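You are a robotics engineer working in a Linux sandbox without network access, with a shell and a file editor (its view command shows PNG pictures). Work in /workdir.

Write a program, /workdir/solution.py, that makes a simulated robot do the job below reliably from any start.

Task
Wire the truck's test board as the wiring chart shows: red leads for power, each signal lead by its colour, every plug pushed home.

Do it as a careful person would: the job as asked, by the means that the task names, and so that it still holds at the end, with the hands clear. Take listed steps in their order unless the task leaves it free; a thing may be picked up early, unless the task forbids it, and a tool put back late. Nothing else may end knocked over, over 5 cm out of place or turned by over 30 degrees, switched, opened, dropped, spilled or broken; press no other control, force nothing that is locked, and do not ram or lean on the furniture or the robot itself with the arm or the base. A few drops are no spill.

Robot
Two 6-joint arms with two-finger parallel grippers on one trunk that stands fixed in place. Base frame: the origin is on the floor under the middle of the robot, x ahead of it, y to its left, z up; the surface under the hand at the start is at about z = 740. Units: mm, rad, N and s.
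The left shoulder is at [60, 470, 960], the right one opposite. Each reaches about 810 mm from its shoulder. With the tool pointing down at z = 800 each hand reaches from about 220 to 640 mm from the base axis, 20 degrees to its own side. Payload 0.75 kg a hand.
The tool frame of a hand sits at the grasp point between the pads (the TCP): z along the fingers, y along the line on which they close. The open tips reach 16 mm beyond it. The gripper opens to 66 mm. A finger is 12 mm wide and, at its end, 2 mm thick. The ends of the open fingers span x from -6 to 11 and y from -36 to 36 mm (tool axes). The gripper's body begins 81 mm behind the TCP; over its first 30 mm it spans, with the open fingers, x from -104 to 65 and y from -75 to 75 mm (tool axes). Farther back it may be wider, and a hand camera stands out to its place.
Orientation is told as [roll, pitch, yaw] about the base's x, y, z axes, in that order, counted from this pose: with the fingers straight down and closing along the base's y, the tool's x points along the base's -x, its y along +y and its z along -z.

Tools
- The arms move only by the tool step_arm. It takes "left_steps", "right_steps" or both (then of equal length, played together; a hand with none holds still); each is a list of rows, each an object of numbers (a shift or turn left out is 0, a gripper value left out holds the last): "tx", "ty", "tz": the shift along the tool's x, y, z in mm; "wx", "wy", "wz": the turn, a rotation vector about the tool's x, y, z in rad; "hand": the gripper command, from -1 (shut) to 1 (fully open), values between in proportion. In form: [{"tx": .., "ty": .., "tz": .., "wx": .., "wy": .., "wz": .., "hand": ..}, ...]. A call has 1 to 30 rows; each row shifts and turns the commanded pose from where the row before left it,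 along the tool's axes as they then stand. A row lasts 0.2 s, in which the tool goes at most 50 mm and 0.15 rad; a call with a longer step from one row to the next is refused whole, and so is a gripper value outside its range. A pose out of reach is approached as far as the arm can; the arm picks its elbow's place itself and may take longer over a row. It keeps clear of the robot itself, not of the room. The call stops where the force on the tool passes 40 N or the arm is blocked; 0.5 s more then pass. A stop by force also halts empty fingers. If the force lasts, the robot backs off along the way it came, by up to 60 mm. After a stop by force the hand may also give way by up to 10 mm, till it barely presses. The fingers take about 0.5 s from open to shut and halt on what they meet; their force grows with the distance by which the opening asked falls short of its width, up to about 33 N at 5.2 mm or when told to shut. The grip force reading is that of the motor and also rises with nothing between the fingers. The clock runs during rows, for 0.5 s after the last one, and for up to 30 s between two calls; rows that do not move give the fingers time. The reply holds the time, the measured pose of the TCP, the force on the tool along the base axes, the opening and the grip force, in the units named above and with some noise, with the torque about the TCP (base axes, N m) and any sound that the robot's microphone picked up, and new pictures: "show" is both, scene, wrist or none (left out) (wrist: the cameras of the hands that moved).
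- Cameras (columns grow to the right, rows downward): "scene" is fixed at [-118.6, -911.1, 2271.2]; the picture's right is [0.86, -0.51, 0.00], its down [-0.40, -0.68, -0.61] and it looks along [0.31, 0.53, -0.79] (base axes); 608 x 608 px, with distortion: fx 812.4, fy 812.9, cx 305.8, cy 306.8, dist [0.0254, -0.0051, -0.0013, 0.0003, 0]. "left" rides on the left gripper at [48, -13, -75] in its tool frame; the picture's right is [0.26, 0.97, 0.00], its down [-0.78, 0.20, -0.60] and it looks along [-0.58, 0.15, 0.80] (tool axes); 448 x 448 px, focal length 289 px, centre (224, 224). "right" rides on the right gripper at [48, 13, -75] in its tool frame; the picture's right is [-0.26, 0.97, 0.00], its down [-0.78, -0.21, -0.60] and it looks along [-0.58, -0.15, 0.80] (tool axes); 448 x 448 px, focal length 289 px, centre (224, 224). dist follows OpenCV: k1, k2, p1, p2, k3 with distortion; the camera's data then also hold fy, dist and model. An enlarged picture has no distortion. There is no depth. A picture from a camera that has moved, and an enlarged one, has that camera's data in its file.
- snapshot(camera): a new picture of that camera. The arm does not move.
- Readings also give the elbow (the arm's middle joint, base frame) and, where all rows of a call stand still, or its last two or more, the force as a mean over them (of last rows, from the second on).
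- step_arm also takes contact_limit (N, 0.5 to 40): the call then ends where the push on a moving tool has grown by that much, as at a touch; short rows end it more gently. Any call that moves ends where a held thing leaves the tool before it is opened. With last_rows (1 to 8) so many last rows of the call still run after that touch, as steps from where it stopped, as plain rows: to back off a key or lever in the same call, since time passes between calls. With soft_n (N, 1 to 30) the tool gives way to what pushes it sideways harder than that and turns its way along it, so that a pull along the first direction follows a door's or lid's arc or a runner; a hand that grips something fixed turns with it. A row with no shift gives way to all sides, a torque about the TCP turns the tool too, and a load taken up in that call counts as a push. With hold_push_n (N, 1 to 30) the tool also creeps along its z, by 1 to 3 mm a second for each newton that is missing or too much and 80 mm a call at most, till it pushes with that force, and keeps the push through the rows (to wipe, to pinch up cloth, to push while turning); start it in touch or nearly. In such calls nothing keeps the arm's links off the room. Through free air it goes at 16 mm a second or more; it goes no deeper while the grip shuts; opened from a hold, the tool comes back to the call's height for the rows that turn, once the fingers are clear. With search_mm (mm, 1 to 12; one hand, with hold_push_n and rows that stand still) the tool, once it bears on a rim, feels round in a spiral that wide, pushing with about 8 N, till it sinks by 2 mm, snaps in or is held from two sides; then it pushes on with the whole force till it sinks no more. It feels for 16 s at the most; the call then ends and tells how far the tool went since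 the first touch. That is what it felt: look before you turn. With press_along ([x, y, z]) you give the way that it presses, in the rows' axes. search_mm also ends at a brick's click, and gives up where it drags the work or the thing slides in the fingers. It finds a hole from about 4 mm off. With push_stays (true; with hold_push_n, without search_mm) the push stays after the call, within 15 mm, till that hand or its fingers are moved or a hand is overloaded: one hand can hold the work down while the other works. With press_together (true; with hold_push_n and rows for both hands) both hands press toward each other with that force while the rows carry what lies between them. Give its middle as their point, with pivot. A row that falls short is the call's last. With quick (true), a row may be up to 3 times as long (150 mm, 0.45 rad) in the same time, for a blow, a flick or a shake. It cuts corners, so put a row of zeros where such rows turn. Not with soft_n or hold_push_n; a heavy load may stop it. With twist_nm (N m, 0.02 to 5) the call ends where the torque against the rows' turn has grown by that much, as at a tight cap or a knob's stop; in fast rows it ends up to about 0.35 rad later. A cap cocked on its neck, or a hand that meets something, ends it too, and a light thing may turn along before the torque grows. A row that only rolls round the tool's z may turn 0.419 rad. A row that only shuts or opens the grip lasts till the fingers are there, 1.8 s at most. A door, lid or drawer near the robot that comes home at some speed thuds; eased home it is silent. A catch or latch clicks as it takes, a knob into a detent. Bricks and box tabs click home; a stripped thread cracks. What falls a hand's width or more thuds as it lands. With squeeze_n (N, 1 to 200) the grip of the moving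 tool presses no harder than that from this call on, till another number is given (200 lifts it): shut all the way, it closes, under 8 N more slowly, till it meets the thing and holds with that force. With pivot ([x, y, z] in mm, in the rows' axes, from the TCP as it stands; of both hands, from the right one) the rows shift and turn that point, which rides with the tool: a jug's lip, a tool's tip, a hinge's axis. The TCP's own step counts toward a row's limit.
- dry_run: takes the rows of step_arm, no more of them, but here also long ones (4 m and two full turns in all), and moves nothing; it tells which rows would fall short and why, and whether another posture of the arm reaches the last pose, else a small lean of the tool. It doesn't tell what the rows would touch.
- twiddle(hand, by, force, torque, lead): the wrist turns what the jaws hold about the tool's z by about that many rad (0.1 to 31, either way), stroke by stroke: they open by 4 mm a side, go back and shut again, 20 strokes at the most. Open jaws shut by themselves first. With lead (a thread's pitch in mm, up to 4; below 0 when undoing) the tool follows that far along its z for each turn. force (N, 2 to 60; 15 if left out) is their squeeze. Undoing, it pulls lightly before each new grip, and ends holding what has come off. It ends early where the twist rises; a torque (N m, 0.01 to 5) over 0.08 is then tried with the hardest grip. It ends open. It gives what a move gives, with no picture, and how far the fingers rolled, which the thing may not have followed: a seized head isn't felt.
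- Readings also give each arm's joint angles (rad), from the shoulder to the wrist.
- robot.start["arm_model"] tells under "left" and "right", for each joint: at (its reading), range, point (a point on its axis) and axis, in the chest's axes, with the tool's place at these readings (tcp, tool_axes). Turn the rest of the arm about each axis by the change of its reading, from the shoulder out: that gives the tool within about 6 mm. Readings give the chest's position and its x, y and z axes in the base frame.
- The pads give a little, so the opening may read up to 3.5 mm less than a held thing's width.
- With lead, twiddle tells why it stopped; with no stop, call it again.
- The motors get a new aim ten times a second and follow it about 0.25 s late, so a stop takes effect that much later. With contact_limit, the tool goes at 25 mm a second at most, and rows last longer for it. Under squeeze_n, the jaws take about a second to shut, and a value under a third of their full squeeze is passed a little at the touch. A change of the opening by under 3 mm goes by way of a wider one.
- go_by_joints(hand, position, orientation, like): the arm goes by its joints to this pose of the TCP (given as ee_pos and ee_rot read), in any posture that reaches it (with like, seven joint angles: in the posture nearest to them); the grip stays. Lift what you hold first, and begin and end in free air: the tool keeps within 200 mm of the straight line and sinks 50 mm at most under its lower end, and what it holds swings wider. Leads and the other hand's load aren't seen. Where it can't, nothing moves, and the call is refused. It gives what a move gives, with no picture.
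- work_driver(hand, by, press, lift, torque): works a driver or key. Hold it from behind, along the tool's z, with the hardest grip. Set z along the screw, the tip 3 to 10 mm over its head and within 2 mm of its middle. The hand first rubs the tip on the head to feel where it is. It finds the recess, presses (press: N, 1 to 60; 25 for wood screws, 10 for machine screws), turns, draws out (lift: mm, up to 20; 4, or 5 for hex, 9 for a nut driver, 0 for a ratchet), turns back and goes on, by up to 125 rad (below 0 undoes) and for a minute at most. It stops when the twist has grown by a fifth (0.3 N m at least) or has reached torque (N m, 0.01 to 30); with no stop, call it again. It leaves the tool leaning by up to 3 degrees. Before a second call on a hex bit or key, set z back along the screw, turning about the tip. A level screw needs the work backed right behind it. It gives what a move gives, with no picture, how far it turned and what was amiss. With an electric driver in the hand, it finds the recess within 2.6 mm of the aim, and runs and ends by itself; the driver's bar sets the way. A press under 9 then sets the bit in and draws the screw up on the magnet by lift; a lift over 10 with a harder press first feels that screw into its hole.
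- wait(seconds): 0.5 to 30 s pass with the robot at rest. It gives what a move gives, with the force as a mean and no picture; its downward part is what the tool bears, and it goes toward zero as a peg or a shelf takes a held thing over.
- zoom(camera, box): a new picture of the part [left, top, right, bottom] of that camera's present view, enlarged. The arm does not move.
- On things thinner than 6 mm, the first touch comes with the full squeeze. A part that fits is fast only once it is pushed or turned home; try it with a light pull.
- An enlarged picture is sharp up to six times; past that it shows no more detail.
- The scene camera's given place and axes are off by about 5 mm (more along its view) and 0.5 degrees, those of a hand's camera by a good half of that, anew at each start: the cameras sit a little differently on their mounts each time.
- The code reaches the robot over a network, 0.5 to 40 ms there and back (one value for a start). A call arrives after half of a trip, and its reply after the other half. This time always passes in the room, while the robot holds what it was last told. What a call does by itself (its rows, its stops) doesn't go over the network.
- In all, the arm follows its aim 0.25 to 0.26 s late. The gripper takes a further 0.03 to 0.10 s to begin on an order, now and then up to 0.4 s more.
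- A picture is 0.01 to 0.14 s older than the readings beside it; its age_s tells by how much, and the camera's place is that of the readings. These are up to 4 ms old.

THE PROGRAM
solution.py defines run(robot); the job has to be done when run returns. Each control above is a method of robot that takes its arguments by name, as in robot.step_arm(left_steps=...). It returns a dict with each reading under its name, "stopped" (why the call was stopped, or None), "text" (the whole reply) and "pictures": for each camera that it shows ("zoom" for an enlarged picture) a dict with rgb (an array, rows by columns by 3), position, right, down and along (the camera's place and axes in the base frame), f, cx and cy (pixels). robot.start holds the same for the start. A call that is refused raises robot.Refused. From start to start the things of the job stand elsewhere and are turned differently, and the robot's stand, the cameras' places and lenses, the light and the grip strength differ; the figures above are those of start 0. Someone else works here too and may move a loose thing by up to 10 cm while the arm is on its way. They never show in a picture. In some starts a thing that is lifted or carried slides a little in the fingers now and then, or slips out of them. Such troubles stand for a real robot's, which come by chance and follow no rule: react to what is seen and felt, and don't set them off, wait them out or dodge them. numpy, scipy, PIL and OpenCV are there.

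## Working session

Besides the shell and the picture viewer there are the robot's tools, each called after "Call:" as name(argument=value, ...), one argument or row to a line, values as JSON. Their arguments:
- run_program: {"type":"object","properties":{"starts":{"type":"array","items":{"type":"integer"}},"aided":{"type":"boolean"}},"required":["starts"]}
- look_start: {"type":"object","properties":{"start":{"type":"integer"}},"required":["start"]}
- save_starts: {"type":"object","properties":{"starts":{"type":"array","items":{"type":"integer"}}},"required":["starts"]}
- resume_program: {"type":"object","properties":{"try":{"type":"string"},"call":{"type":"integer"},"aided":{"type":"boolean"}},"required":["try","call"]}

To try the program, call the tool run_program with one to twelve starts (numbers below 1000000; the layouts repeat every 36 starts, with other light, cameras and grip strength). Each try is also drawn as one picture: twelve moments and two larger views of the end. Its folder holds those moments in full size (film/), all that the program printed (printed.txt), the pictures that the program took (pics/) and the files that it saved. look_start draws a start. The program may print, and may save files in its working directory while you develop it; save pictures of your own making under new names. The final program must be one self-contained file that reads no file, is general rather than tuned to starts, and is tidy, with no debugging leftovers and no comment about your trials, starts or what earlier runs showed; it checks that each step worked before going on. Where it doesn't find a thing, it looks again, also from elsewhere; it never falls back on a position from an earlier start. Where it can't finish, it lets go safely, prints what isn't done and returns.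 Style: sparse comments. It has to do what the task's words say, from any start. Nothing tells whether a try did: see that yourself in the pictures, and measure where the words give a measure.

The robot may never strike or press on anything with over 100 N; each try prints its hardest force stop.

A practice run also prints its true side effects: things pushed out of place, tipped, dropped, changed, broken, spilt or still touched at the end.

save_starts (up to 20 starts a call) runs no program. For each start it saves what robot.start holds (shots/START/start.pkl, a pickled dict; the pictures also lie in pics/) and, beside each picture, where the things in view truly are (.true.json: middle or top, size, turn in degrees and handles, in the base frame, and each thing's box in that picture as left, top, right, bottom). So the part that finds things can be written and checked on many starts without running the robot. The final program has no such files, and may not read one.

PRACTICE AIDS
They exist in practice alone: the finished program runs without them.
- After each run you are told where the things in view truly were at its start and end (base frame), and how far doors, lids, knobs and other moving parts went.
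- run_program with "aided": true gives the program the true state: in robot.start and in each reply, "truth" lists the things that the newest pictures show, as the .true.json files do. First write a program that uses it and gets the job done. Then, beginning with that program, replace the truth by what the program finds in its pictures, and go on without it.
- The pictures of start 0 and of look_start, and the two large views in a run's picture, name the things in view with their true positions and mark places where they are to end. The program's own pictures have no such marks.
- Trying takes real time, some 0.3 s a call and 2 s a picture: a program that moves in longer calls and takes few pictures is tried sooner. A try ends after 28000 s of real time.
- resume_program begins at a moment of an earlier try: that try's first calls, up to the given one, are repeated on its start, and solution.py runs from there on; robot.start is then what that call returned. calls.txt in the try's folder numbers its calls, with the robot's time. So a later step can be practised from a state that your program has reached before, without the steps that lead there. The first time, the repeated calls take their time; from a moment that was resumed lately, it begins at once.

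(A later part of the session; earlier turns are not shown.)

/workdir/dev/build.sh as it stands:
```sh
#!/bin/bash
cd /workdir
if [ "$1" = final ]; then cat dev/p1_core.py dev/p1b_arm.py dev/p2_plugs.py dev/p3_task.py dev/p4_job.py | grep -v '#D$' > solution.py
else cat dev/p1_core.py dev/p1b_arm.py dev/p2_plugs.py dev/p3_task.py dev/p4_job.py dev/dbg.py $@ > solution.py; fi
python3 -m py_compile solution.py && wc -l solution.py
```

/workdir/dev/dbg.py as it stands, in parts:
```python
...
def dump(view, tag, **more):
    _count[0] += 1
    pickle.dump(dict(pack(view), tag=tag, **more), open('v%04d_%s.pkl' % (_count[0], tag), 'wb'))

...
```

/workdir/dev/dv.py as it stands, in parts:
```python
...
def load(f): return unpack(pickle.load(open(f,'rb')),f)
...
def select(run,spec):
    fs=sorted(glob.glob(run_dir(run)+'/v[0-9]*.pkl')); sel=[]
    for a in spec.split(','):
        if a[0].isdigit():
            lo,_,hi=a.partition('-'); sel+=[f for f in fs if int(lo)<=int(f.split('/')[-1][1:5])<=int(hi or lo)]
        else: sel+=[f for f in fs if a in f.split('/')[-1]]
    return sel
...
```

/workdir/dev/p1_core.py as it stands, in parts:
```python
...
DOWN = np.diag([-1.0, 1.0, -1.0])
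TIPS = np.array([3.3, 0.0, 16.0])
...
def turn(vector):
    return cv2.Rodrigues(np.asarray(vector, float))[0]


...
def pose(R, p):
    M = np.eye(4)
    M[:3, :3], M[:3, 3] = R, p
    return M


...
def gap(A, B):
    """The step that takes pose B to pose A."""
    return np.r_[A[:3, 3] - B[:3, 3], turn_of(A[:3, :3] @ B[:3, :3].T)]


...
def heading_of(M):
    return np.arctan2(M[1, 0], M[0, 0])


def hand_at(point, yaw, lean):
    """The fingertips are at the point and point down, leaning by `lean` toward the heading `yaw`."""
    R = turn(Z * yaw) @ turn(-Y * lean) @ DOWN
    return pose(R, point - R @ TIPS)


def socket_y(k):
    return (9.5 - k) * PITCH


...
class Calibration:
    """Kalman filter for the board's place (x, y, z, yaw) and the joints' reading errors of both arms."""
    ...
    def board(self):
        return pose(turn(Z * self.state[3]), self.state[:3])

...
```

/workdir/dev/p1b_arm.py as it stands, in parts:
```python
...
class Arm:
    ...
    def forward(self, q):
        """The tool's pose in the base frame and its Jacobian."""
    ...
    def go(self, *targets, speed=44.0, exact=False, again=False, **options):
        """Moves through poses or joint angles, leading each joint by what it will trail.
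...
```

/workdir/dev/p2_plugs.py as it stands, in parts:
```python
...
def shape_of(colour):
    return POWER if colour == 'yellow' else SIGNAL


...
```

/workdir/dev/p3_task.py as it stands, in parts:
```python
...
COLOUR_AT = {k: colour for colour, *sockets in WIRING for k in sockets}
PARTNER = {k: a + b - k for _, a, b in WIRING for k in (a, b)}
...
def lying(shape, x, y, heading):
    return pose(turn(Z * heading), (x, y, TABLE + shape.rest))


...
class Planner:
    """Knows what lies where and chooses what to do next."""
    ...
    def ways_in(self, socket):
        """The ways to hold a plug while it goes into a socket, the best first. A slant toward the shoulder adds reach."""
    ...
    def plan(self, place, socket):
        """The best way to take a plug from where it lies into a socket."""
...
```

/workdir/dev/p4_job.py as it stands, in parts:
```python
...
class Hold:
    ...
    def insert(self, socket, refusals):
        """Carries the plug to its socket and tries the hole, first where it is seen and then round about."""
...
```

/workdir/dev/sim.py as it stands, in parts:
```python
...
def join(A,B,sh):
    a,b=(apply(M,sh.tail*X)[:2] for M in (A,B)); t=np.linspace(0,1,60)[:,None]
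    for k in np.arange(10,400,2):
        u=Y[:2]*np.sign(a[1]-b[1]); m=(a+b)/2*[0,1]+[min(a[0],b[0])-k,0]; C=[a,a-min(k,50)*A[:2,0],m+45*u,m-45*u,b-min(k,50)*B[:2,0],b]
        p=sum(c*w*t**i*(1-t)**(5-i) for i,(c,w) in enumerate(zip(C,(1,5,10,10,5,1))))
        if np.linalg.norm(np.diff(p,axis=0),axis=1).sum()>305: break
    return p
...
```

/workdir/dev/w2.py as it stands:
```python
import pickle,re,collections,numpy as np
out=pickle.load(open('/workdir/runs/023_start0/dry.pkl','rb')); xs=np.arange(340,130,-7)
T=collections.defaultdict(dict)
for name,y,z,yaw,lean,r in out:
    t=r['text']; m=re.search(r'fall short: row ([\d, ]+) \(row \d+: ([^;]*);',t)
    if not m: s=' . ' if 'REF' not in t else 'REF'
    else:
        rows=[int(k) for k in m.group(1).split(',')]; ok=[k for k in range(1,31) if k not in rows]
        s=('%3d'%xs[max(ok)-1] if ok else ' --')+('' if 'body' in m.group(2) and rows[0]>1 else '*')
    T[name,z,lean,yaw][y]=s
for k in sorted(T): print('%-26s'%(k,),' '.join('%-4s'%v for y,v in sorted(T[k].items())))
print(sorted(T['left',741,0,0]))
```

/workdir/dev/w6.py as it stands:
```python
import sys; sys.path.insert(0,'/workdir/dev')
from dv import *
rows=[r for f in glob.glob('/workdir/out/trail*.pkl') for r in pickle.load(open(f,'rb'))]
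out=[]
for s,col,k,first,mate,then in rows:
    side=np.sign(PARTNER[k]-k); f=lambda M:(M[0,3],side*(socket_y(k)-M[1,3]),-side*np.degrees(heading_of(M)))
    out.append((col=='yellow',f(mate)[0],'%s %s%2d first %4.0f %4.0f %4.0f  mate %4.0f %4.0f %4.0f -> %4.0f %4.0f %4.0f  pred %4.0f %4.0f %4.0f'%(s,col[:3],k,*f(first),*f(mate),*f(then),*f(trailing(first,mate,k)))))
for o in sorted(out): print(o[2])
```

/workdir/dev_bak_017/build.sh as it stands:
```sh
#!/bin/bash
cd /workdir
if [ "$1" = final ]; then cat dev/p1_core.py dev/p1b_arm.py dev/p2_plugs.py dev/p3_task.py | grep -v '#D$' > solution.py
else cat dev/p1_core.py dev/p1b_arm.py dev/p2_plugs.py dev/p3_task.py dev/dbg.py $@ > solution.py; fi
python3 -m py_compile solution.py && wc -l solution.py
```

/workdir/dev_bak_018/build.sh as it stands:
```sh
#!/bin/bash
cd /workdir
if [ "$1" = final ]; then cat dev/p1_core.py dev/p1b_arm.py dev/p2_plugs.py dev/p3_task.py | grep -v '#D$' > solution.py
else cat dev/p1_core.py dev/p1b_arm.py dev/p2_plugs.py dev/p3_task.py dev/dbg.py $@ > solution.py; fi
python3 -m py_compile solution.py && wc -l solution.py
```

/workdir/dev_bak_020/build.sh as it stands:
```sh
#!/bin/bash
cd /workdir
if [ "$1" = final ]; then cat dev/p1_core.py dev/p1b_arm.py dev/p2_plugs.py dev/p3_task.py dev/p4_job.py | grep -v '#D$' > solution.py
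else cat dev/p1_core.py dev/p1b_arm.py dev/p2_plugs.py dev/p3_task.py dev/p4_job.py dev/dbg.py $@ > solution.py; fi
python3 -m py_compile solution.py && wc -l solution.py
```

```bash
cd /workdir/dev; python3 w6.py
```

```text
rt8 blu17 first -198   21   60  mate -234   47   30 -> -232   53  100  pred -270   60  109
rt5 blu17 first -192   -1   50  mate -228   29   40 -> -226   43  110  pred -262   38  111
rt4 blu14 first -222  133   30  mate -220  175   10 -> -214  169  100  pred -256  199  103
rt0 gre15 first -200    5   60  mate -212   39   -0 -> -208   53   70  pred -247   69  100
rt0 blu14 first -220   31   70  mate -202   75   30 -> -200   83   90  pred -238   88  109
rt9 gre15 first -168  -57 -130  mate -196   57   20 -> -196   59   50  pred -221   77   84
rt9 blu14 first -202   79   30  mate -190  113   -0 -> -186  121   80  pred -225  143  100
rt9 pur12 first -162   73   30  mate -184  115   10 -> -178  121   80  pred -214  140   90
t11 gre15 first -154   -5   20  mate -180   61   20 -> -174   71   80  pred -200   79   73
rt0 ora16 first -176  -21   -0  mate -176   19   -0 -> -176   33   80  pred -202   49   82
rt2 gre18 first -196  115  -30  mate -176  143    0 -> -160  123  110  pred -211  173  100
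t11 bla13 first -118  109   10  mate -172  139  -20 -> -170  143   60  pred -181  172   51
t10 pur11 first -160  -11   20  mate -170   31   10 -> -166   49   80  pred -191   54   73
rt8 ora16 first -162   -9   10  mate -168   31   10 -> -166   35   40  pred -189   55   74
rt3 pur12 first -174   17   30  mate -166   67   10 -> -156   77   70  pred -195   92   88
rt9 bla10 first -168  145   -0  mate -166  187   -0 -> -158  181   80  pred -201  217  100
rt6 blu14 first -198  -31   30  mate -154   25   -0 -> -152   39   40  pred -189   55  100
rt8 bla10 first -144  137   10  mate -150  173  -10 -> -144  175   70  pred -176  208   83
rt2 pur11 first -144   13   40  mate -148   67  -10 -> -144   65   10  pred -159   96   51
rt3 blu17 first -192   69   50  mate -146  135   40 -> -134  133   80  pred -180  143  112
t10 ora16 first -134   -5   20  mate -146   35   20 -> -146   35   20  pred -159   51   60
rt5 bla13 first -128   95   20  mate -134  133   10 -> -130  135   50  pred -154  156   71
rt7 pur12 first -176   43  -20  mate -132   51  -20 -> -126   69   50  pred -158   91   85
rt3 bla10 first -154   13   40  mate -118   63   10 -> -118   63   10  pred -138   86   71
rt6 ora16 first  -92   71   40  mate -108   99  -30 -> -104   99  -10  pred -105  123   17
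t10 gre18 first -136  123   40  mate -108  149  -10 -> -104  145   30  pred -129  183   73
rt6 gre18 first -112  103   60  mate -106  149   30 -> -104  151   60  pred -124  163   75
t10 blu17 first -104   87  -50  mate -106  153   20 -> -108  147   60  pred -120  169   62
rt7 gre15 first -168   15   30  mate -104   43  -20 -> -100   47   -0  pred -121   81   69
rt1 blu14 first -120   -5   30  mate -102   31  -10 -> -102   31  -10  pred -106   51   30
rt5 gre18 first  -72  135   20  mate  -96  157    0 ->  -96  157   30  pred -105  179   46
rt4 gre18 first  -96  149  -10  mate  -90  191  -10 ->  -88  187   60  pred -102  220   53
rt7 ora16 first  -66    7   30  mate  -90   43   40 ->  -90   43   40  pred  -94   47   50
rt2 blu17 first -100   95   20  mate  -88  125   30 ->  -86  123   60  pred -103  138   68
rt4 pur12 first  -58   25   20  mate  -88   81  -20 ->  -88   81  -20  pred  -86   90   -2
rt8 pur11 first  -72    1   20  mate  -82   35  -10 ->  -82   35  -10  pred  -82   43    5
rt1 gre18 first  -78  123    0  mate  -80  165    0 ->  -78  163   40  pred  -89  186   45
rt8 gre15 first  -72  137   30  mate  -80  173   10 ->  -80  173   30  pred  -92  192   53
t11 blu14 first -100  -21   30  mate  -80   27  -10 ->  -80   27  -10  pred  -81   41   18
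rt1 pur12 first  -62   27   30  mate  -78   63   20 ->  -78   63   20  pred  -82   70   35
rt5 ora16 first  -56    5   30  mate  -74   43   30 ->  -74   43   30  pred  -76   47   38
rt2 ora16 first  -64   35   10  mate  -70   77   10 ->  -70   77   10  pred  -73   86   28
rt6 bla10 first  -90  -83  -50  mate  -70   27   -0 ->  -70   27   -0  pred  -72   38   21
t11 ora16 first  -52   13   20  mate  -64   55   20 ->  -64   55   20  pred  -66   60   30
rt1 ora16 first  -86   41  -20  mate  -62   75  -10 ->  -60   75   20  pred  -64   91   21
rt4 ora16 first -140  111   20  mate  -62  151  -10 ->  -60  157   40  pred  -83  185   73
rt3 ora16 first  -68   37  -10  mate  -58   77  -10 ->  -58   77  -10  pred  -58   89   13
rt7 bla10 first  -22  113   30  mate  -44  149   30 ->  -44  149   30  pred  -53  158   55
rt0 bla10 first  -26  119   10  mate  -38  161   20 ->  -38  157   50  pred  -46  173   48
rt4 bla13 first  -44   17  -10  mate  -38   59  -10 ->  -38   59  -10  pred  -38   65    1
rt9 ora16 first  -58  -13  -40  mate  -32   21  -40 ->  -32   21  -40  pred  -28   26  -28
rt2 bla13 first  -42  -19  -20  mate  -30   21  -20 ->  -30   21  -20  pred  -29   25  -13
rt1 bla10 first  -46   35  -40  mate  -24   71  -40 ->  -20   69  -20  pred  -19   80  -20
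rt3 gre18 first  -42  109  -30  mate  -22  145  -30 ->  -22  141   20  pred  -18  165    9
rt0 yel 2 first -212   65   10  mate -228  153   30 -> -216  155  110  pred -264  166  109
t10 yel 6 first -186  -69   30  mate -224   21   -0 -> -218   43   60  pred -255   51   92
rt7 yel 1 first -240   65  -30  mate -204  121  -30 -> -182  131   90  pred -231  166   91
rt9 yel 5 first -178  -11   30  mate -200   45   30 -> -194   71  100  pred -229   60   96
rt1 yel 2 first -224   87  -20  mate -196  157   -0 -> -178  155  100  pred -231  187  100
rt5 yel 5 first -170  -43   20  mate -186   27   20 -> -174   71   90  pred -212   47   86
t11 yel 3 first -166  105   10  mate -182  133   10 -> -166  139   90  pred -217  157  101
rt5 yel 8 first -192   39  -20  mate -180  111  -20 -> -160   99   70  pred -210  151   94
rt8 yel 4 first -174   39   10  mate -180   79   10 -> -164   93   90  pred -211  104   93
rt0 yel 6 first -182  -39   -0  mate -178   29   -0 -> -158   51   70  pred -207   59   88
rt1 yel 8 first -136   47   30  mate -176  107   40 -> -172  115   90  pred -195  117   83
rt6 yel 6 first -162  -45  -10  mate -176   53   10 -> -162   57   60  pred -197   77   74
rt3 yel 8 first -180  105  -30  mate -174  175  -30 -> -156  143   70  pred -201  220   91
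t11 yel 2 first -152   79   30  mate -174  115   30 -> -164  119   90  pred -201  130   93
rt9 yel 4 first -170   57    0  mate -172   97    0 -> -156  109   80  pred -202  127   90
rt2 yel 7 first -148   45   20  mate -170  113   30 -> -164  121   80  pred -193  128   84
rt6 yel 5 first -166  -35    0  mate -168   37    0 -> -148   47   50  pred -189   66   73
rt2 yel 3 first -156   97   20  mate -166  137   20 -> -156  137   80  pred -197  157   95
rt2 yel 7 first -148   33   20  mate -164  107   20 -> -156  113   70  pred -185  126   76
rt4 yel 5 first -172  -37    0  mate -164   29    0 -> -146   47   60  pred -188   58   78
rt9 yel 9 first -174   95    0  mate -158  171   10 -> -154  169   80  pred -194  195  103
rt4 yel 2 first -152   79   -0  mate -152  121   -0 -> -136  125   70  pred -176  150   79
rt8 yel 7 first -146   59   -0  mate -150  101   -0 -> -138  111   70  pred -170  129   70
rt2 yel 7 first -128   45   20  mate -144  119   20 -> -136  123   60  pred -160  136   66
rt1 yel 7 first -132   61   -0  mate -138  123   -0 -> -130  129   70  pred -153  149   60
rt5 yel 9 first -134   -7    0  mate -136   35    0 -> -100   87   60  pred -145   57   47
t11 yel 7 first -116   63   10  mate -124  103   10 -> -114  107   60  pred -137  123   56
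rt7 yel 7 first -108   67   10  mate -122  133   10 -> -110  141   60  pred -133  152   53
rt2 yel 7 first  -98   51   -0  mate -120  135   -0 -> -120  135   -0  pred -126  153   37
rt2 yel 7 first  -98   51   -0  mate -120  135   -0 -> -120  135   -0  pred -126  153   37
rt7 yel 6 first -108   85   10  mate -116  125   10 -> -106  119   50  pred -129  145   57
rt5 yel 4 first -100  -19   10  mate -108   23   10 ->  -52   71   30  pred -113   35   34
rt4 yel 7 first  -90   53  -10  mate -102  113  -10 ->  -96  115   40  pred -105  131   26
rt6 yel 7 first -108   61  -20  mate -100  127  -20 ->  -92  129   50  pred -102  153   31
rt2 yel 8 first  -96   -9  -10  mate  -96   61  -10 ->  -70   85   30  pred  -97   74   15
rt8 yel 5 first  -92  -25  -10  mate  -96   41  -10 ->  -68   73   30  pred  -96   53   13
rt9 yel 8 first -100   35  -10  mate  -90   77  -10 ->  -74   85   40  pred  -93   96   26
t10 yel 0 first  -64    9   40  mate  -90   41   40 ->  -58   73   30  pred  -94   45   50
rt7 yel 4 first  -80  181   10  mate  -86  223   10 ->  -84  209   50  pred -103  245   66
rt3 yel 2 first  -62  173   20  mate  -80  211   20 ->  -80  189   60  pred  -95  228   65
t11 yel 1 first  -90  -35  -20  mate  -76   33  -20 ->  -38   53   10  pred  -74   45    4
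rt6 yel 3 first  -54  101   20  mate  -72  139   20 ->  -70  139   50  pred  -80  151   48
rt1 yel 3 first  -54    7   20  mate  -70   45   20 ->  -40   59   20  pred  -72   49   29
t10 yel 2 first  -42  173   30  mate  -68  207   30 ->  -66  203   60  pred  -83  220   68
t11 yel 8 first  -50   87   20  mate  -68  125   20 ->  -66  125   40  pred  -75  136   44
rt3 yel 7 first -114  -15  -40  mate  -62   53  -30 ->  -44   61   10  pred  -58   73   11
rt0 yel 3 first  -68  109  -10  mate  -60  151  -10 ->  -56  143   40  pred  -64  172   31
rt8 yel 3 first  -48  145   10  mate  -60  187   20 ->  -58  181   50  pred  -71  202   56
rt0 yel 9 first  -56   13  -10  mate  -54   55  -10 ->  -50   55   20  pred  -54   62    3
rt4 yel 3 first  -52   59    0  mate  -54  101    0 ->  -52  101   30  pred  -56  112   22
rt3 yel 3 first  -30   61   20  mate  -48   97   20 ->  -48   97   20  pred  -52  105   37
rt1 yel 5 first  -50   -7  -10  mate  -40   33  -10 ->  -40   33  -10  pred  -40   37   -2
rt2 yel 4 first  -18   -9   20  mate  -38   29   30 ->  -34   29    0  pred  -39   30   33
rt5 yel 3 first  -18  119   20  mate  -30  159   20 ->  -30  157   40  pred  -38  171   48
rt9 yel 0 first  -48   45  -30  mate  -24   81  -30 ->  -36   63   10  pred  -20   92   -8
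rt5 yel 8 first  -44  -17  -30  mate  -22   19  -30 ->  -22   15  -20  pred  -20   23  -22
rt8 yel 6 first  -36    3  -20  mate  -22   43  -20 ->  -22   43   -0  pred  -21   46  -13
```

```bash
cd /workdir/dev; python3 n.py 22:2; python3 n.py 22:8; python3 n.py 22:10; python3 n.py 22:2 0 1700 full | grep -E "PLAN (yellow|move|unplug)|goal yellow" | tail -40 | cut -c1-170
```

```text
== 022_start2
25 v5 yel4 | 60 v12 yel2 | 92 v19 yel5 | 128 v26 yel1 | 159 v33 yel3 | 190 v40 yel0 | 227 v47 S:pur | 268 v51 ora16 | 301 v58 ora19 | 337 v65 S:yel | 372 v68 S:yel* | 405 v71 yel8 ok2 !NOHOLE | 467 v83 S:pur | 502 v87 yel6 | 536 v94 S:yel* | 572 v98 yel7 !FORCE !BAD GRIP 17.6 | 608 v106 movyellow --0 | 638 v111 movyellow --0 | 666 v116 unpyellow --0 !HEARD pop | 699 v122 pus4 --1 | 735 v129 S:yel* | 767 v132 yel7 | 797 v139 movyellow --0 | 826 v144 movyellow --0 | 854 v149 unpyellow --0 !HEARD pop | 900 v160 S:gre* | 932 v163 S:blu | 965 v167 bla13 | 1003 v174 bla10 | 1041 v181 S:pur* | 1071 v184 pur11 | 1108 v191 pur12 | 1144 v198 S:gre* -- !BAD PINCH 0.4 | 1165 v201 gre18 | 1199 v208 gre15 | 1236 v215 S:blu* | 1270 v219 blu17 | 1307 v226 blu14 | 1344 v233 S:yel* | 1376 v236 yel7 ok2 | 1426 v245 movyellow --0 | 1454 v250 movyellow --0 | 1478 v255 unpyellow --0 !HEARD pop | 1528 v267 S:yel* -- !GONE | 1541 v270 S:yel* | 1569 v273 yel7 --0 !GONE | 1585 v276 yel7 --0 !GONE | 1600 v279 S:yel* | 1628 v282 yel9 | 1664 v289 unpyellow --0 !HEARD pop | 1711 v301 S:yel*
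== 022_start8
27 v5 yel3 | 60 v12 yel0 | 96 v19 yel6 | 129 v26 yel8 | 164 v33 yel7 | 201 v40 movyellow --0 | 230 v45 movyellow --0 | 259 v50 unpyellow --0 !HEARD pop | 305 v60 S:yel* -- !REACH !BAD PINCH 0.0 | 328 v63 S:pur | 368 v67 ora16 !NOHOLE | 407 v75 ora19 ok2 | 455 v84 S:yel* | 488 v87 yel4 | 519 v94 yel2 | 553 v101 S:yel* | 584 v104 yel9 | 620 v111 yel7 --0 !BAD GRIP 2.3 !BAD GRIP 4.9 | 646 v117 unpyellow --0 !HEARD pop | 684 v123 pus8 --1 !FORCE | 719 v130 S:yel* | 756 v134 yel5 | 786 v141 yel1 | 819 v148 S:yel* | 854 v151 yel7 | 891 v158 movyellow --0 | 916 v163 movyellow --0 | 940 v168 unpyellow --0 !HEARD pop | 986 v179 S:gre* | 1021 v183 gre15 | 1057 v190 gre18 --6 !NOHOLEx3 | 1174 v210 S:bla | 1204 v213 gre18 | 1237 v220 S:blu | 1271 v224 blu17 !NOHOLEx2 | 1312 v233 blu14 !NOHOLEx2 | 1358 v242 bla10 !NOHOLEx2 | 1400 v251 bla13 !NOHOLEx2 | 1444 v260 S:pur* | 1474 v263 pur11 | 1512 v270 pur12 | 1545 v277 S:yel* | 1578 v280 yel7 | 1613 v287 yel9
== 022_start10
25 v5 S:pur !REACH | 62 v9 ora16 | 96 v16 ora19 | 127 v23 S:yel* !REACH | 158 v26 yel0 | 192 v33 yel3 | 223 v40 yel2 | 254 v47 yel4 | 286 v54 S:yel* -- !REACH !BAD PINCH 0.3 | 304 v57 S:yel* -- !REACH !BAD PINCH 0.0 | 323 v60 S:bla | 356 v63 S:gre | 387 v66 pur11 | 418 v73 pur12 | 454 v80 S:gre* !REACH | 487 v83 gre18 | 521 v90 gre15 | 552 v97 S:bla -- !REACHx5 | 571 v99 S:yel* -- !REACHx4 | 586 v101 S:yel !REACH | 615 v104 S:yel* -- !REACHx6 | 632 v107 S:yel -- !REACHx5 | 648 v109 S:yel* -- !GONE | 660 v113 S:yel -- !REACHx5 | 682 v115 S:yel* -- !REACHx6 | 698 v118 S:yel -- !REACHx5 | 712 v120 S:bla* -- !REACHx5 | 731 v122 S:yel -- !REACH !BAD PINCH 0.0 | 752 v125 S:yel* -- !REACH !BAD PINCH 0.0 | 773 v129 S:yel* !REACH | 807 v133 S:yel* -- !REACH !BAD PINCH 0.0 | 828 v136 S:yel* -- !REACH !BAD PINCH 0.0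 | 852 v140 S:blu !HEARD thud !REACH | 890 v143 yel7 | 924 v150 yel9 | 964 v157 S:yel* -- !REACH !BAD PINCH 0.0 | 982 v160 S:yel* -- !REACHx3 !BAD PINCH 0.0 | 1000 v163 S:blu* -- !GONE | 1029 v167 S:yel* !REACHx2 | 1066 v171 S:yel* -- !REACHx5 | 1082 v174 S:yel -- !GONE | 1101 v177 S:yel* !REACH | 1135 v181 S:blu -- !REACH !BAD PINCH 0.0 | 1164 v185 S:blu -- !REACH !BAD PINCH 0.0 | 1193 v189 S:yel | 1225 v192 S:yel* -- !REACHx5 | 1239 v194 S:yel* -- !GONE | 1249 v197 S:yel* -- !REACHx5 | 1263 v199 S:bla* -- !REACHx5 | 1279 v201 S:yel* -- !REACHx5 | 1299 v204 S:yel* !REACHx2 | 1332 v207 S:yel !REACH | 1361 v210 S:yel* -- !REACHx4 | 1376 v212 S:yel* -- !REACHx3 | 1391 v214 yel6 | 1423 v221 yel8 --0 !ODD | 1453 v227 yel8 | 1484 v234 S:yel* -- !REACHx2 !BAD PINCH 1.4 | 1505 v238 S:yel -- !REACHx5 | 1520 v241 S:yel* !REACH | 1556 v245 S:yel* -- !REACHx5 | 1568 v247 S:blu !REACH | 1607 v251 S:blu !REACH | 1647 v255 blu17 | 1683 v262 blu14
502 v87 goal yellow 6 -198.5 [] trouble 1.5
502 v87 PLAN yellow 6 [-70 148] 30 deg cost 1.5 left lean 30 [-0 -0 -0]
536 v94 goal yellow 7 17.3 ['yellow'] trouble inf
572 v98 goal yellow 7 5.8 [] trouble 5.3
572 v98 PLAN yellow 7 [-148 60] -20 deg cost 0.0 left lean 45 [-0 -0 -0]
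608 v106 goal yellow 9 -174.9 ['yellow'] trouble inf
608 v106 PLAN move yellow [-168.6 6.2] (array([-110., 10]), np.float64(0.0))
638 v111 goal yellow 9 -172.0 ['yellow'] trouble inf
638 v111 PLAN move yellow [-118.6 12.4] (array([-110., 30]), np.float64(-0.3))
666 v116 goal yellow 9 -171.9 ['yellow'] trouble inf
666 v116 PLAN unplug yellow [-117.2 36.8] None
735 v129 goal yellow 9 17.0 ['yellow'] trouble inf
767 v132 goal yellow 7 6.8 [] trouble 6.7
767 v132 PLAN yellow 7 [-148 72] -20 deg cost 0.1 left lean 45 [-0 -0 -0]
797 v139 goal yellow 9 -175.0 ['yellow'] trouble inf
797 v139 PLAN move yellow [-163.1 13.2] (array([-110., 10]), np.float64(0.0))
826 v144 goal yellow 9 -172.0 ['yellow'] trouble inf
826 v144 PLAN move yellow [-128.9 19.5] (array([-130., 30]), np.float64(-0.3))
854 v149 goal yellow 9 -171.9 ['yellow'] trouble inf
854 v149 PLAN unplug yellow [-138.1 44.2] None
1344 v233 goal yellow 9 19.1 ['yellow'] trouble inf
1376 v236 goal yellow 7 9.7 [] trouble 9.2
1376 v236 PLAN yellow 7 [-128 60] -20 deg cost 0.1 left lean 45 [-0 -0 -0]
1426 v245 goal yellow 9 -174.9 ['yellow'] trouble inf
1426 v245 PLAN move yellow [-145.9 -0.8] (array([-100., 0]), np.float64(0.0))
1454 v250 goal yellow 9 -171.9 ['yellow'] trouble inf
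1454 v250 PLAN move yellow [-109.6 7 ] (array([-90., 0]), np.float64(0.0))
1478 v255 goal yellow 9 -171.9 ['yellow'] trouble inf
1478 v255 PLAN unplug yellow [-99.2 4.7] None
1528 v267 goal yellow 9 19.1 ['yellow'] trouble inf
1541 v270 goal yellow 9 24.1 ['yellow'] trouble inf
1569 v273 goal yellow 7 6.2 [] trouble 6.0
1569 v273 PLAN yellow 7 [-98 54] 0 deg cost 1.3 left lean 45 [-0 -0 -0]
1585 v276 goal yellow 7 12.7 [] trouble 12.4
1585 v276 PLAN yellow 7 [-98 54] 0 deg cost 1.3 left lean 45 [-0 -0 -0]
1600 v279 goal yellow 9 25.2 ['yellow'] trouble 17.1
1628 v282 goal yellow 9 12.0 [] trouble 11.8
1628 v282 PLAN yellow 9 [-92 -18] 10 deg cost 0.1 right lean 45 [0 0 0]
1664 v289 goal yellow 7 -174.9 ['yellow'] trouble inf
1664 v289 PLAN unplug yellow [-71.5 80.5] None
```

```bash
cd /workdir/dev; cat > w8.py <<'E'
import sys,types; sys.path.insert(0,'/workdir/dev')
from dv import *
def mk(s):
    rob=types.SimpleNamespace(start=pickle.load(open('/workdir/shots/%s/start.pkl'%s,'rb'))); cal=Calibration(); arms=[Arm(rob,n,cal) for n in ('left','right')]
    v=load(select('18:'+s,'survey')[3]); cal.state[:3]=v.board[:3,3]; cal.state[3]=heading_of(v.board)
    return Planner(arms),cal,arms
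if __name__=='__main__':
    P,cal,arms=mk(sys.argv[1]); print(cal.state[:4],arms[0].upper,arms[0].fore,arms[0].hand,arms[0].shoulder)
    for k in map(int,sys.argv[2].split(',')):
        print('socket',k,socket_y(k),[(w.arm.name[0],round(np.degrees(np.arccos(-w.grasp[2,2]))),round(w.cost,1)) for w in P.ways_in(k)])
        side=np.sign(k-PARTNER[k]); hs=np.arange(-20,101,15); print('      ',' '.join('%6d'%h for h in hs))
        for x in (-40,-70,-100,-140,-180):
            for L in (60,110):
                y=socket_y(PARTNER[k])-side*L; ps=[P.plan(lying(shape_of(COLOUR_AT[k]),x,y,-side*np.radians(h)),k) for h in hs]
                print('%4d %3d'%(x,L),' '.join('%5.1f%s'%(p.cost,p.arm.name[0] if p.arm else ' ') for p in ps))
E
python3 w8.py 2 9,7; python3 w8.py 8 9,7 | head -3; python3 -c "
import pickle; s=pickle.load(open('/workdir/shots/0/start.pkl','rb')); print(s['arm_model']['left']['range'])"
```

```text
[586.62 -59.91 771.8    0.  ] 305.86833768796663 300.0288819430556 199.8216454741578 [ 60. 470. 960.]
socket 9 21.0 [('r', 45, np.float64(0.0)), ('r', 50, np.float64(0.0)), ('r', 40, np.float64(1.2)), ('r', 35, np.float64(3.2)), ('r', 30, np.float64(8.1))]
          -20     -5     10     25     40     55     70     85    100
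 -40  60   0.8r   1.4r   inf    inf    inf    inf    inf    inf    inf 
 -40 110   2.3r   0.0r   0.7r   inf    inf    inf    inf    inf    inf 
 -70  60   0.7r   0.1r   5.3r   inf    inf    inf    inf    inf    inf 
 -70 110   1.9r   0.0r   0.0r   4.5r   inf    inf    inf    inf    inf 
-100  60   0.5r   0.0r   1.7r   inf    inf    inf    inf    inf    inf 
-100 110   1.5r   0.0r   0.0r   1.2r   inf    inf    inf    inf    inf 
-140  60   0.2r   0.0r   0.1r   7.2r   inf    inf    inf    inf    inf 
-140 110   1.0r   0.0r   0.0r   0.0r   4.7r   inf    inf    inf    inf 
-180  60   0.1r   0.0r   0.0r   2.6r   inf    inf    inf    inf    inf 
-180 110   0.7r   0.0r   0.0r   0.0r   1.6r   9.1r   inf    inf    inf 
socket 7 105.0 [('l', 45, np.float64(0.0)), ('l', 50, np.float64(0.3)), ('l', 40, np.float64(0.7)), ('l', 35, np.float64(2.5)), ('l', 30, np.float64(5.9))]
          -20     -5     10     25     40     55     70     85    100
 -40  60   0.9l   1.0l   inf    inf    inf    inf    inf    inf    inf 
 -40 110   2.5l   0.0l   0.4l   inf    inf    inf    inf    inf    inf 
 -70  60   0.8l   0.0l   3.8l   inf    inf    inf    inf    inf    inf 
 -70 110   2.1l   0.0l   0.0l   3.0l   inf    inf    inf    inf    inf 
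-100  60   0.6l   0.0l   1.1l   inf    inf    inf    inf    inf    inf 
-100 110   1.7l   0.0l   0.0l   0.7l  10.9l   inf    inf    inf    inf 
-140  60   0.3l   0.0l   0.0l   4.7l   inf    inf    inf    inf    inf 
-140 110   1.2l   0.0l   0.0l   0.0l   2.9l  15.3l   inf    inf    inf 
-180  60   0.1l   0.0l   0.0l   1.4l  11.7l   inf    inf    inf    inf 
-180 110   0.8l   0.0l   0.0l   0.0l   0.8l   6.1l   inf    inf    inf 
[[-3.05433, 3.05433], [-1.81514, 1.22173], [0.0, 0.0], [0.03491, 3.10669], [-3.05433, 3.05433], [-1.8326, 2.19911], [-3.05433, 3.05433]]Traceback (most recent call last):
  File "/workdir/dev/w8.py", line 8, in <module>
    P,cal,arms=mk(sys.argv[1]); print(cal.state[:4],arms[0].upper,arms[0].fore,arms[0].hand,arms[0].shoulder)
               ~~^^^^^^^^^^^^^
  File "/workdir/dev/w8.py", line 5, in mk
    v=load(select('18:'+s,'survey')[3]); cal.state[:3]=v.board[:3,3]; cal.state[3]=heading_of(v.board)
           ~~~~~~^^^^^^^^^^^^^^^^^^
  File "/workdir/dev/dv.py", line 45, in select
    fs=sorted(glob.glob(run_dir(run)+'/v[0-9]*.pkl')); sel=[]
                        ~~~~~~~^^^^^
  File "/workdir/dev/dv.py", line 16, in run_dir
    n,_,s=str(n).partition(':'); return sorted(glob.glob('/workdir/runs/%03d_start%s'%(int(n),s or '*')))[0]
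                                        ~~~~~~~~~~~~~~~~~~~~~~~~~~~~~~~~~~~~~~~~~~~~~~~~~~~~~~~~~~~~~~~~~^^^
IndexError: list index out of range
```

```bash
cd /workdir/dev; cp -r /workdir/dev /workdir/dev_bak_022 2>/dev/null; cat > x2.py <<'E'
def run(robot):
    cal = Calibration(); arms = [Arm(robot, n, cal) for n in ('left', 'right')]
    out = []
    def rows_for(arm, poses):
        rows, here = [], arm.forward(arm.q)[0]
        for there in poses:
            step = gap(there, here); R = here[:3, :3]
            rows.append(dict(zip(('tx', 'ty', 'tz', 'wx', 'wy', 'wz'), np.r_[R.T @ step[:3], R.T @ step[3:]].tolist())))
            here = there
        return rows
    arm, other = arms
    other.go(hand_at(np.array([-240, other.side * 400, 230]), 0, 0))
    arm.go(hand_at(np.array([-170, arm.side * 200, 150]), 0, 0))
    for y, z, yaw, lean in itertools.product((-30, 150, 270, 330, 450, 540), (741, 790), (-2.2, -1.57, -0.8, 0, 0.8, 1.57), (0.16, 0.32, 0.56)):
        R = turn(Y * lean) @ turn(Z * yaw) @ DOWN
        poses = [pose(R, np.array([x, y, z]) - R @ TIPS) for x in np.arange(340, 130, -7)]
        try: r = robot.dry_run(left_steps=rows_for(arm, poses))
        except robot.Refused as e: r = {'text': 'REFUSED ' + str(e)}
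        out.append((arm.name, y, z, yaw, lean, r))
    pickle.dump(out, open('dry.pkl', 'wb'))
E
./build.sh dev/x2.py
```

```text
1961 solution.py
```

Call:
run_program(
  starts=[0],
)

```text
start 0: the program ran to its end; ended at 12 s after 218 calls; force stops 0; side effects: none; picture: runs/024_start0/film.png
truly, at the start (base frame, mm): red power lead middle [377.0, 409.0, 743.0]; power plug middle [472.0, 414.0, 744.0], turned -100.0 degrees; power plug middle [465.0, 373.0, 744.0], turned -100.0 degrees; red power lead middle [420.0, 231.0, 747.0]; power plug middle [511.0, 257.0, 744.0], turned -91.0 degrees; power plug middle [511.0, 215.0, 744.0], turned -91.0 degrees; red power lead middle [360.0, 258.0, 743.0]; power plug middle [447.0, 218.0, 744.0], turned -127.0 degrees; power plug middle [421.0, 185.0, 744.0], turned -127.0 degrees; red power lead middle [393.0, 137.0, 743.0]; power plug middle [487.0, 153.0, 744.0], turned -93.0 degrees; power plug middle [485.0, 111.0, 744.0], turned -93.0 degrees; red power lead middle [385.0, 54.0, 743.0]; power plug middle [479.0, 66.0, 744.0], turned -95.0 degrees; power plug middle [475.0, 25.0, 744.0], turned -95.0 degrees; black signal lead middle [413.0, -182.0, 742.0]
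truly, at the end (base frame, mm): red power lead middle [377.0, 409.0, 743.0]; power plug middle [472.0, 414.0, 744.0], turned -100.0 degrees; power plug middle [465.0, 373.0, 744.0], turned -100.0 degrees; red power lead middle [420.0, 231.0, 747.0]; power plug middle [511.0, 257.0, 744.0], turned -91.0 degrees; power plug middle [511.0, 215.0, 744.0], turned -91.0 degrees; red power lead middle [360.0, 258.0, 743.0]; power plug middle [447.0, 218.0, 744.0], turned -127.0 degrees; power plug middle [421.0, 185.0, 744.0], turned -127.0 degrees; red power lead middle [393.0, 137.0, 743.0]; power plug middle [487.0, 153.0, 744.0], turned -93.0 degrees; power plug middle [485.0, 111.0, 744.0], turned -93.0 degrees; red power lead middle [385.0, 54.0, 743.0]; power plug middle [479.0, 66.0, 744.0], turned -95.0 degrees; power plug middle [475.0, 25.0, 744.0], turned -95.0 degrees; black signal lead middle [413.0, -182.0, 742.0]
```

```bash
cd /workdir/dev; sed 's/023_start0/024_start0/; $d' w2.py > w2b.py; python3 w2b.py
```

```text
('left', 741, 0.16, -2.2)  228  228  228  228  228  228 
('left', 741, 0.16, -1.57) 221  221  221  221  228  221 
('left', 741, 0.16, -0.8)  221  221  221  221  221  221 
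('left', 741, 0.16, 0)     186  186  186  193  214  214 
('left', 741, 0.16, 0.8)   221  221  221  221  221  221 
('left', 741, 0.16, 1.57)  221  221  221  221  228  221 
('left', 741, 0.32, -2.2)  214* 214  214  214  214  214 
('left', 741, 0.32, -1.57) 214* 214  214  214  214  214 
('left', 741, 0.32, -0.8)  214* 214  214  214  214  214 
('left', 741, 0.32, 0)     179* 179  179  179  193  186 
('left', 741, 0.32, 0.8)   214* 214  214  214  214  214 
('left', 741, 0.32, 1.57)  214* 214  214  214  214  214 
('left', 741, 0.56, -2.2)  200* 200  200  200  200  200 
('left', 741, 0.56, -1.57) 207* 200  200  200  200  200 
('left', 741, 0.56, -0.8)  200* 200  200  200  200  193 
('left', 741, 0.56, 0)     172* 172  172  172  172  165 
('left', 741, 0.56, 0.8)   200* 200  200  200  200  193 
('left', 741, 0.56, 1.57)  207* 200  200  200  200  200 
('left', 790, 0.16, -2.2)  214  221  221  221  221  221 
('left', 790, 0.16, -1.57) 214  214  221  221  221  221 
('left', 790, 0.16, -0.8)  207  214  214  214  214  214 
('left', 790, 0.16, 0)     179  179  179  186  200  193 
('left', 790, 0.16, 0.8)   207  214  214  214  214  214 
('left', 790, 0.16, 1.57)  214  214  221  221  221  221 
('left', 790, 0.32, -2.2)  207* 207  214  214  214  214 
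('left', 790, 0.32, -1.57) 207* 207  207  207  214  214 
('left', 790, 0.32, -0.8)  207* 207  207  207  207  207 
('left', 790, 0.32, 0)     179* 179  179  179  179  179 
('left', 790, 0.32, 0.8)   207* 207  207  207  207  207 
('left', 790, 0.32, 1.57)  207  207  207  207  207  214 
('left', 790, 0.56, -2.2)  200* 200  200  200  200  200 
('left', 790, 0.56, -1.57) 207* 207  207  207  207  207 
('left', 790, 0.56, -0.8)  200* 200  200  200  200  200 
('left', 790, 0.56, 0)     179* 179  179  179  179  179 
('left', 790, 0.56, 0.8)   200* 200  200  200  200  200 
('left', 790, 0.56, 1.57)  207* 207  207  207  207  207 
```

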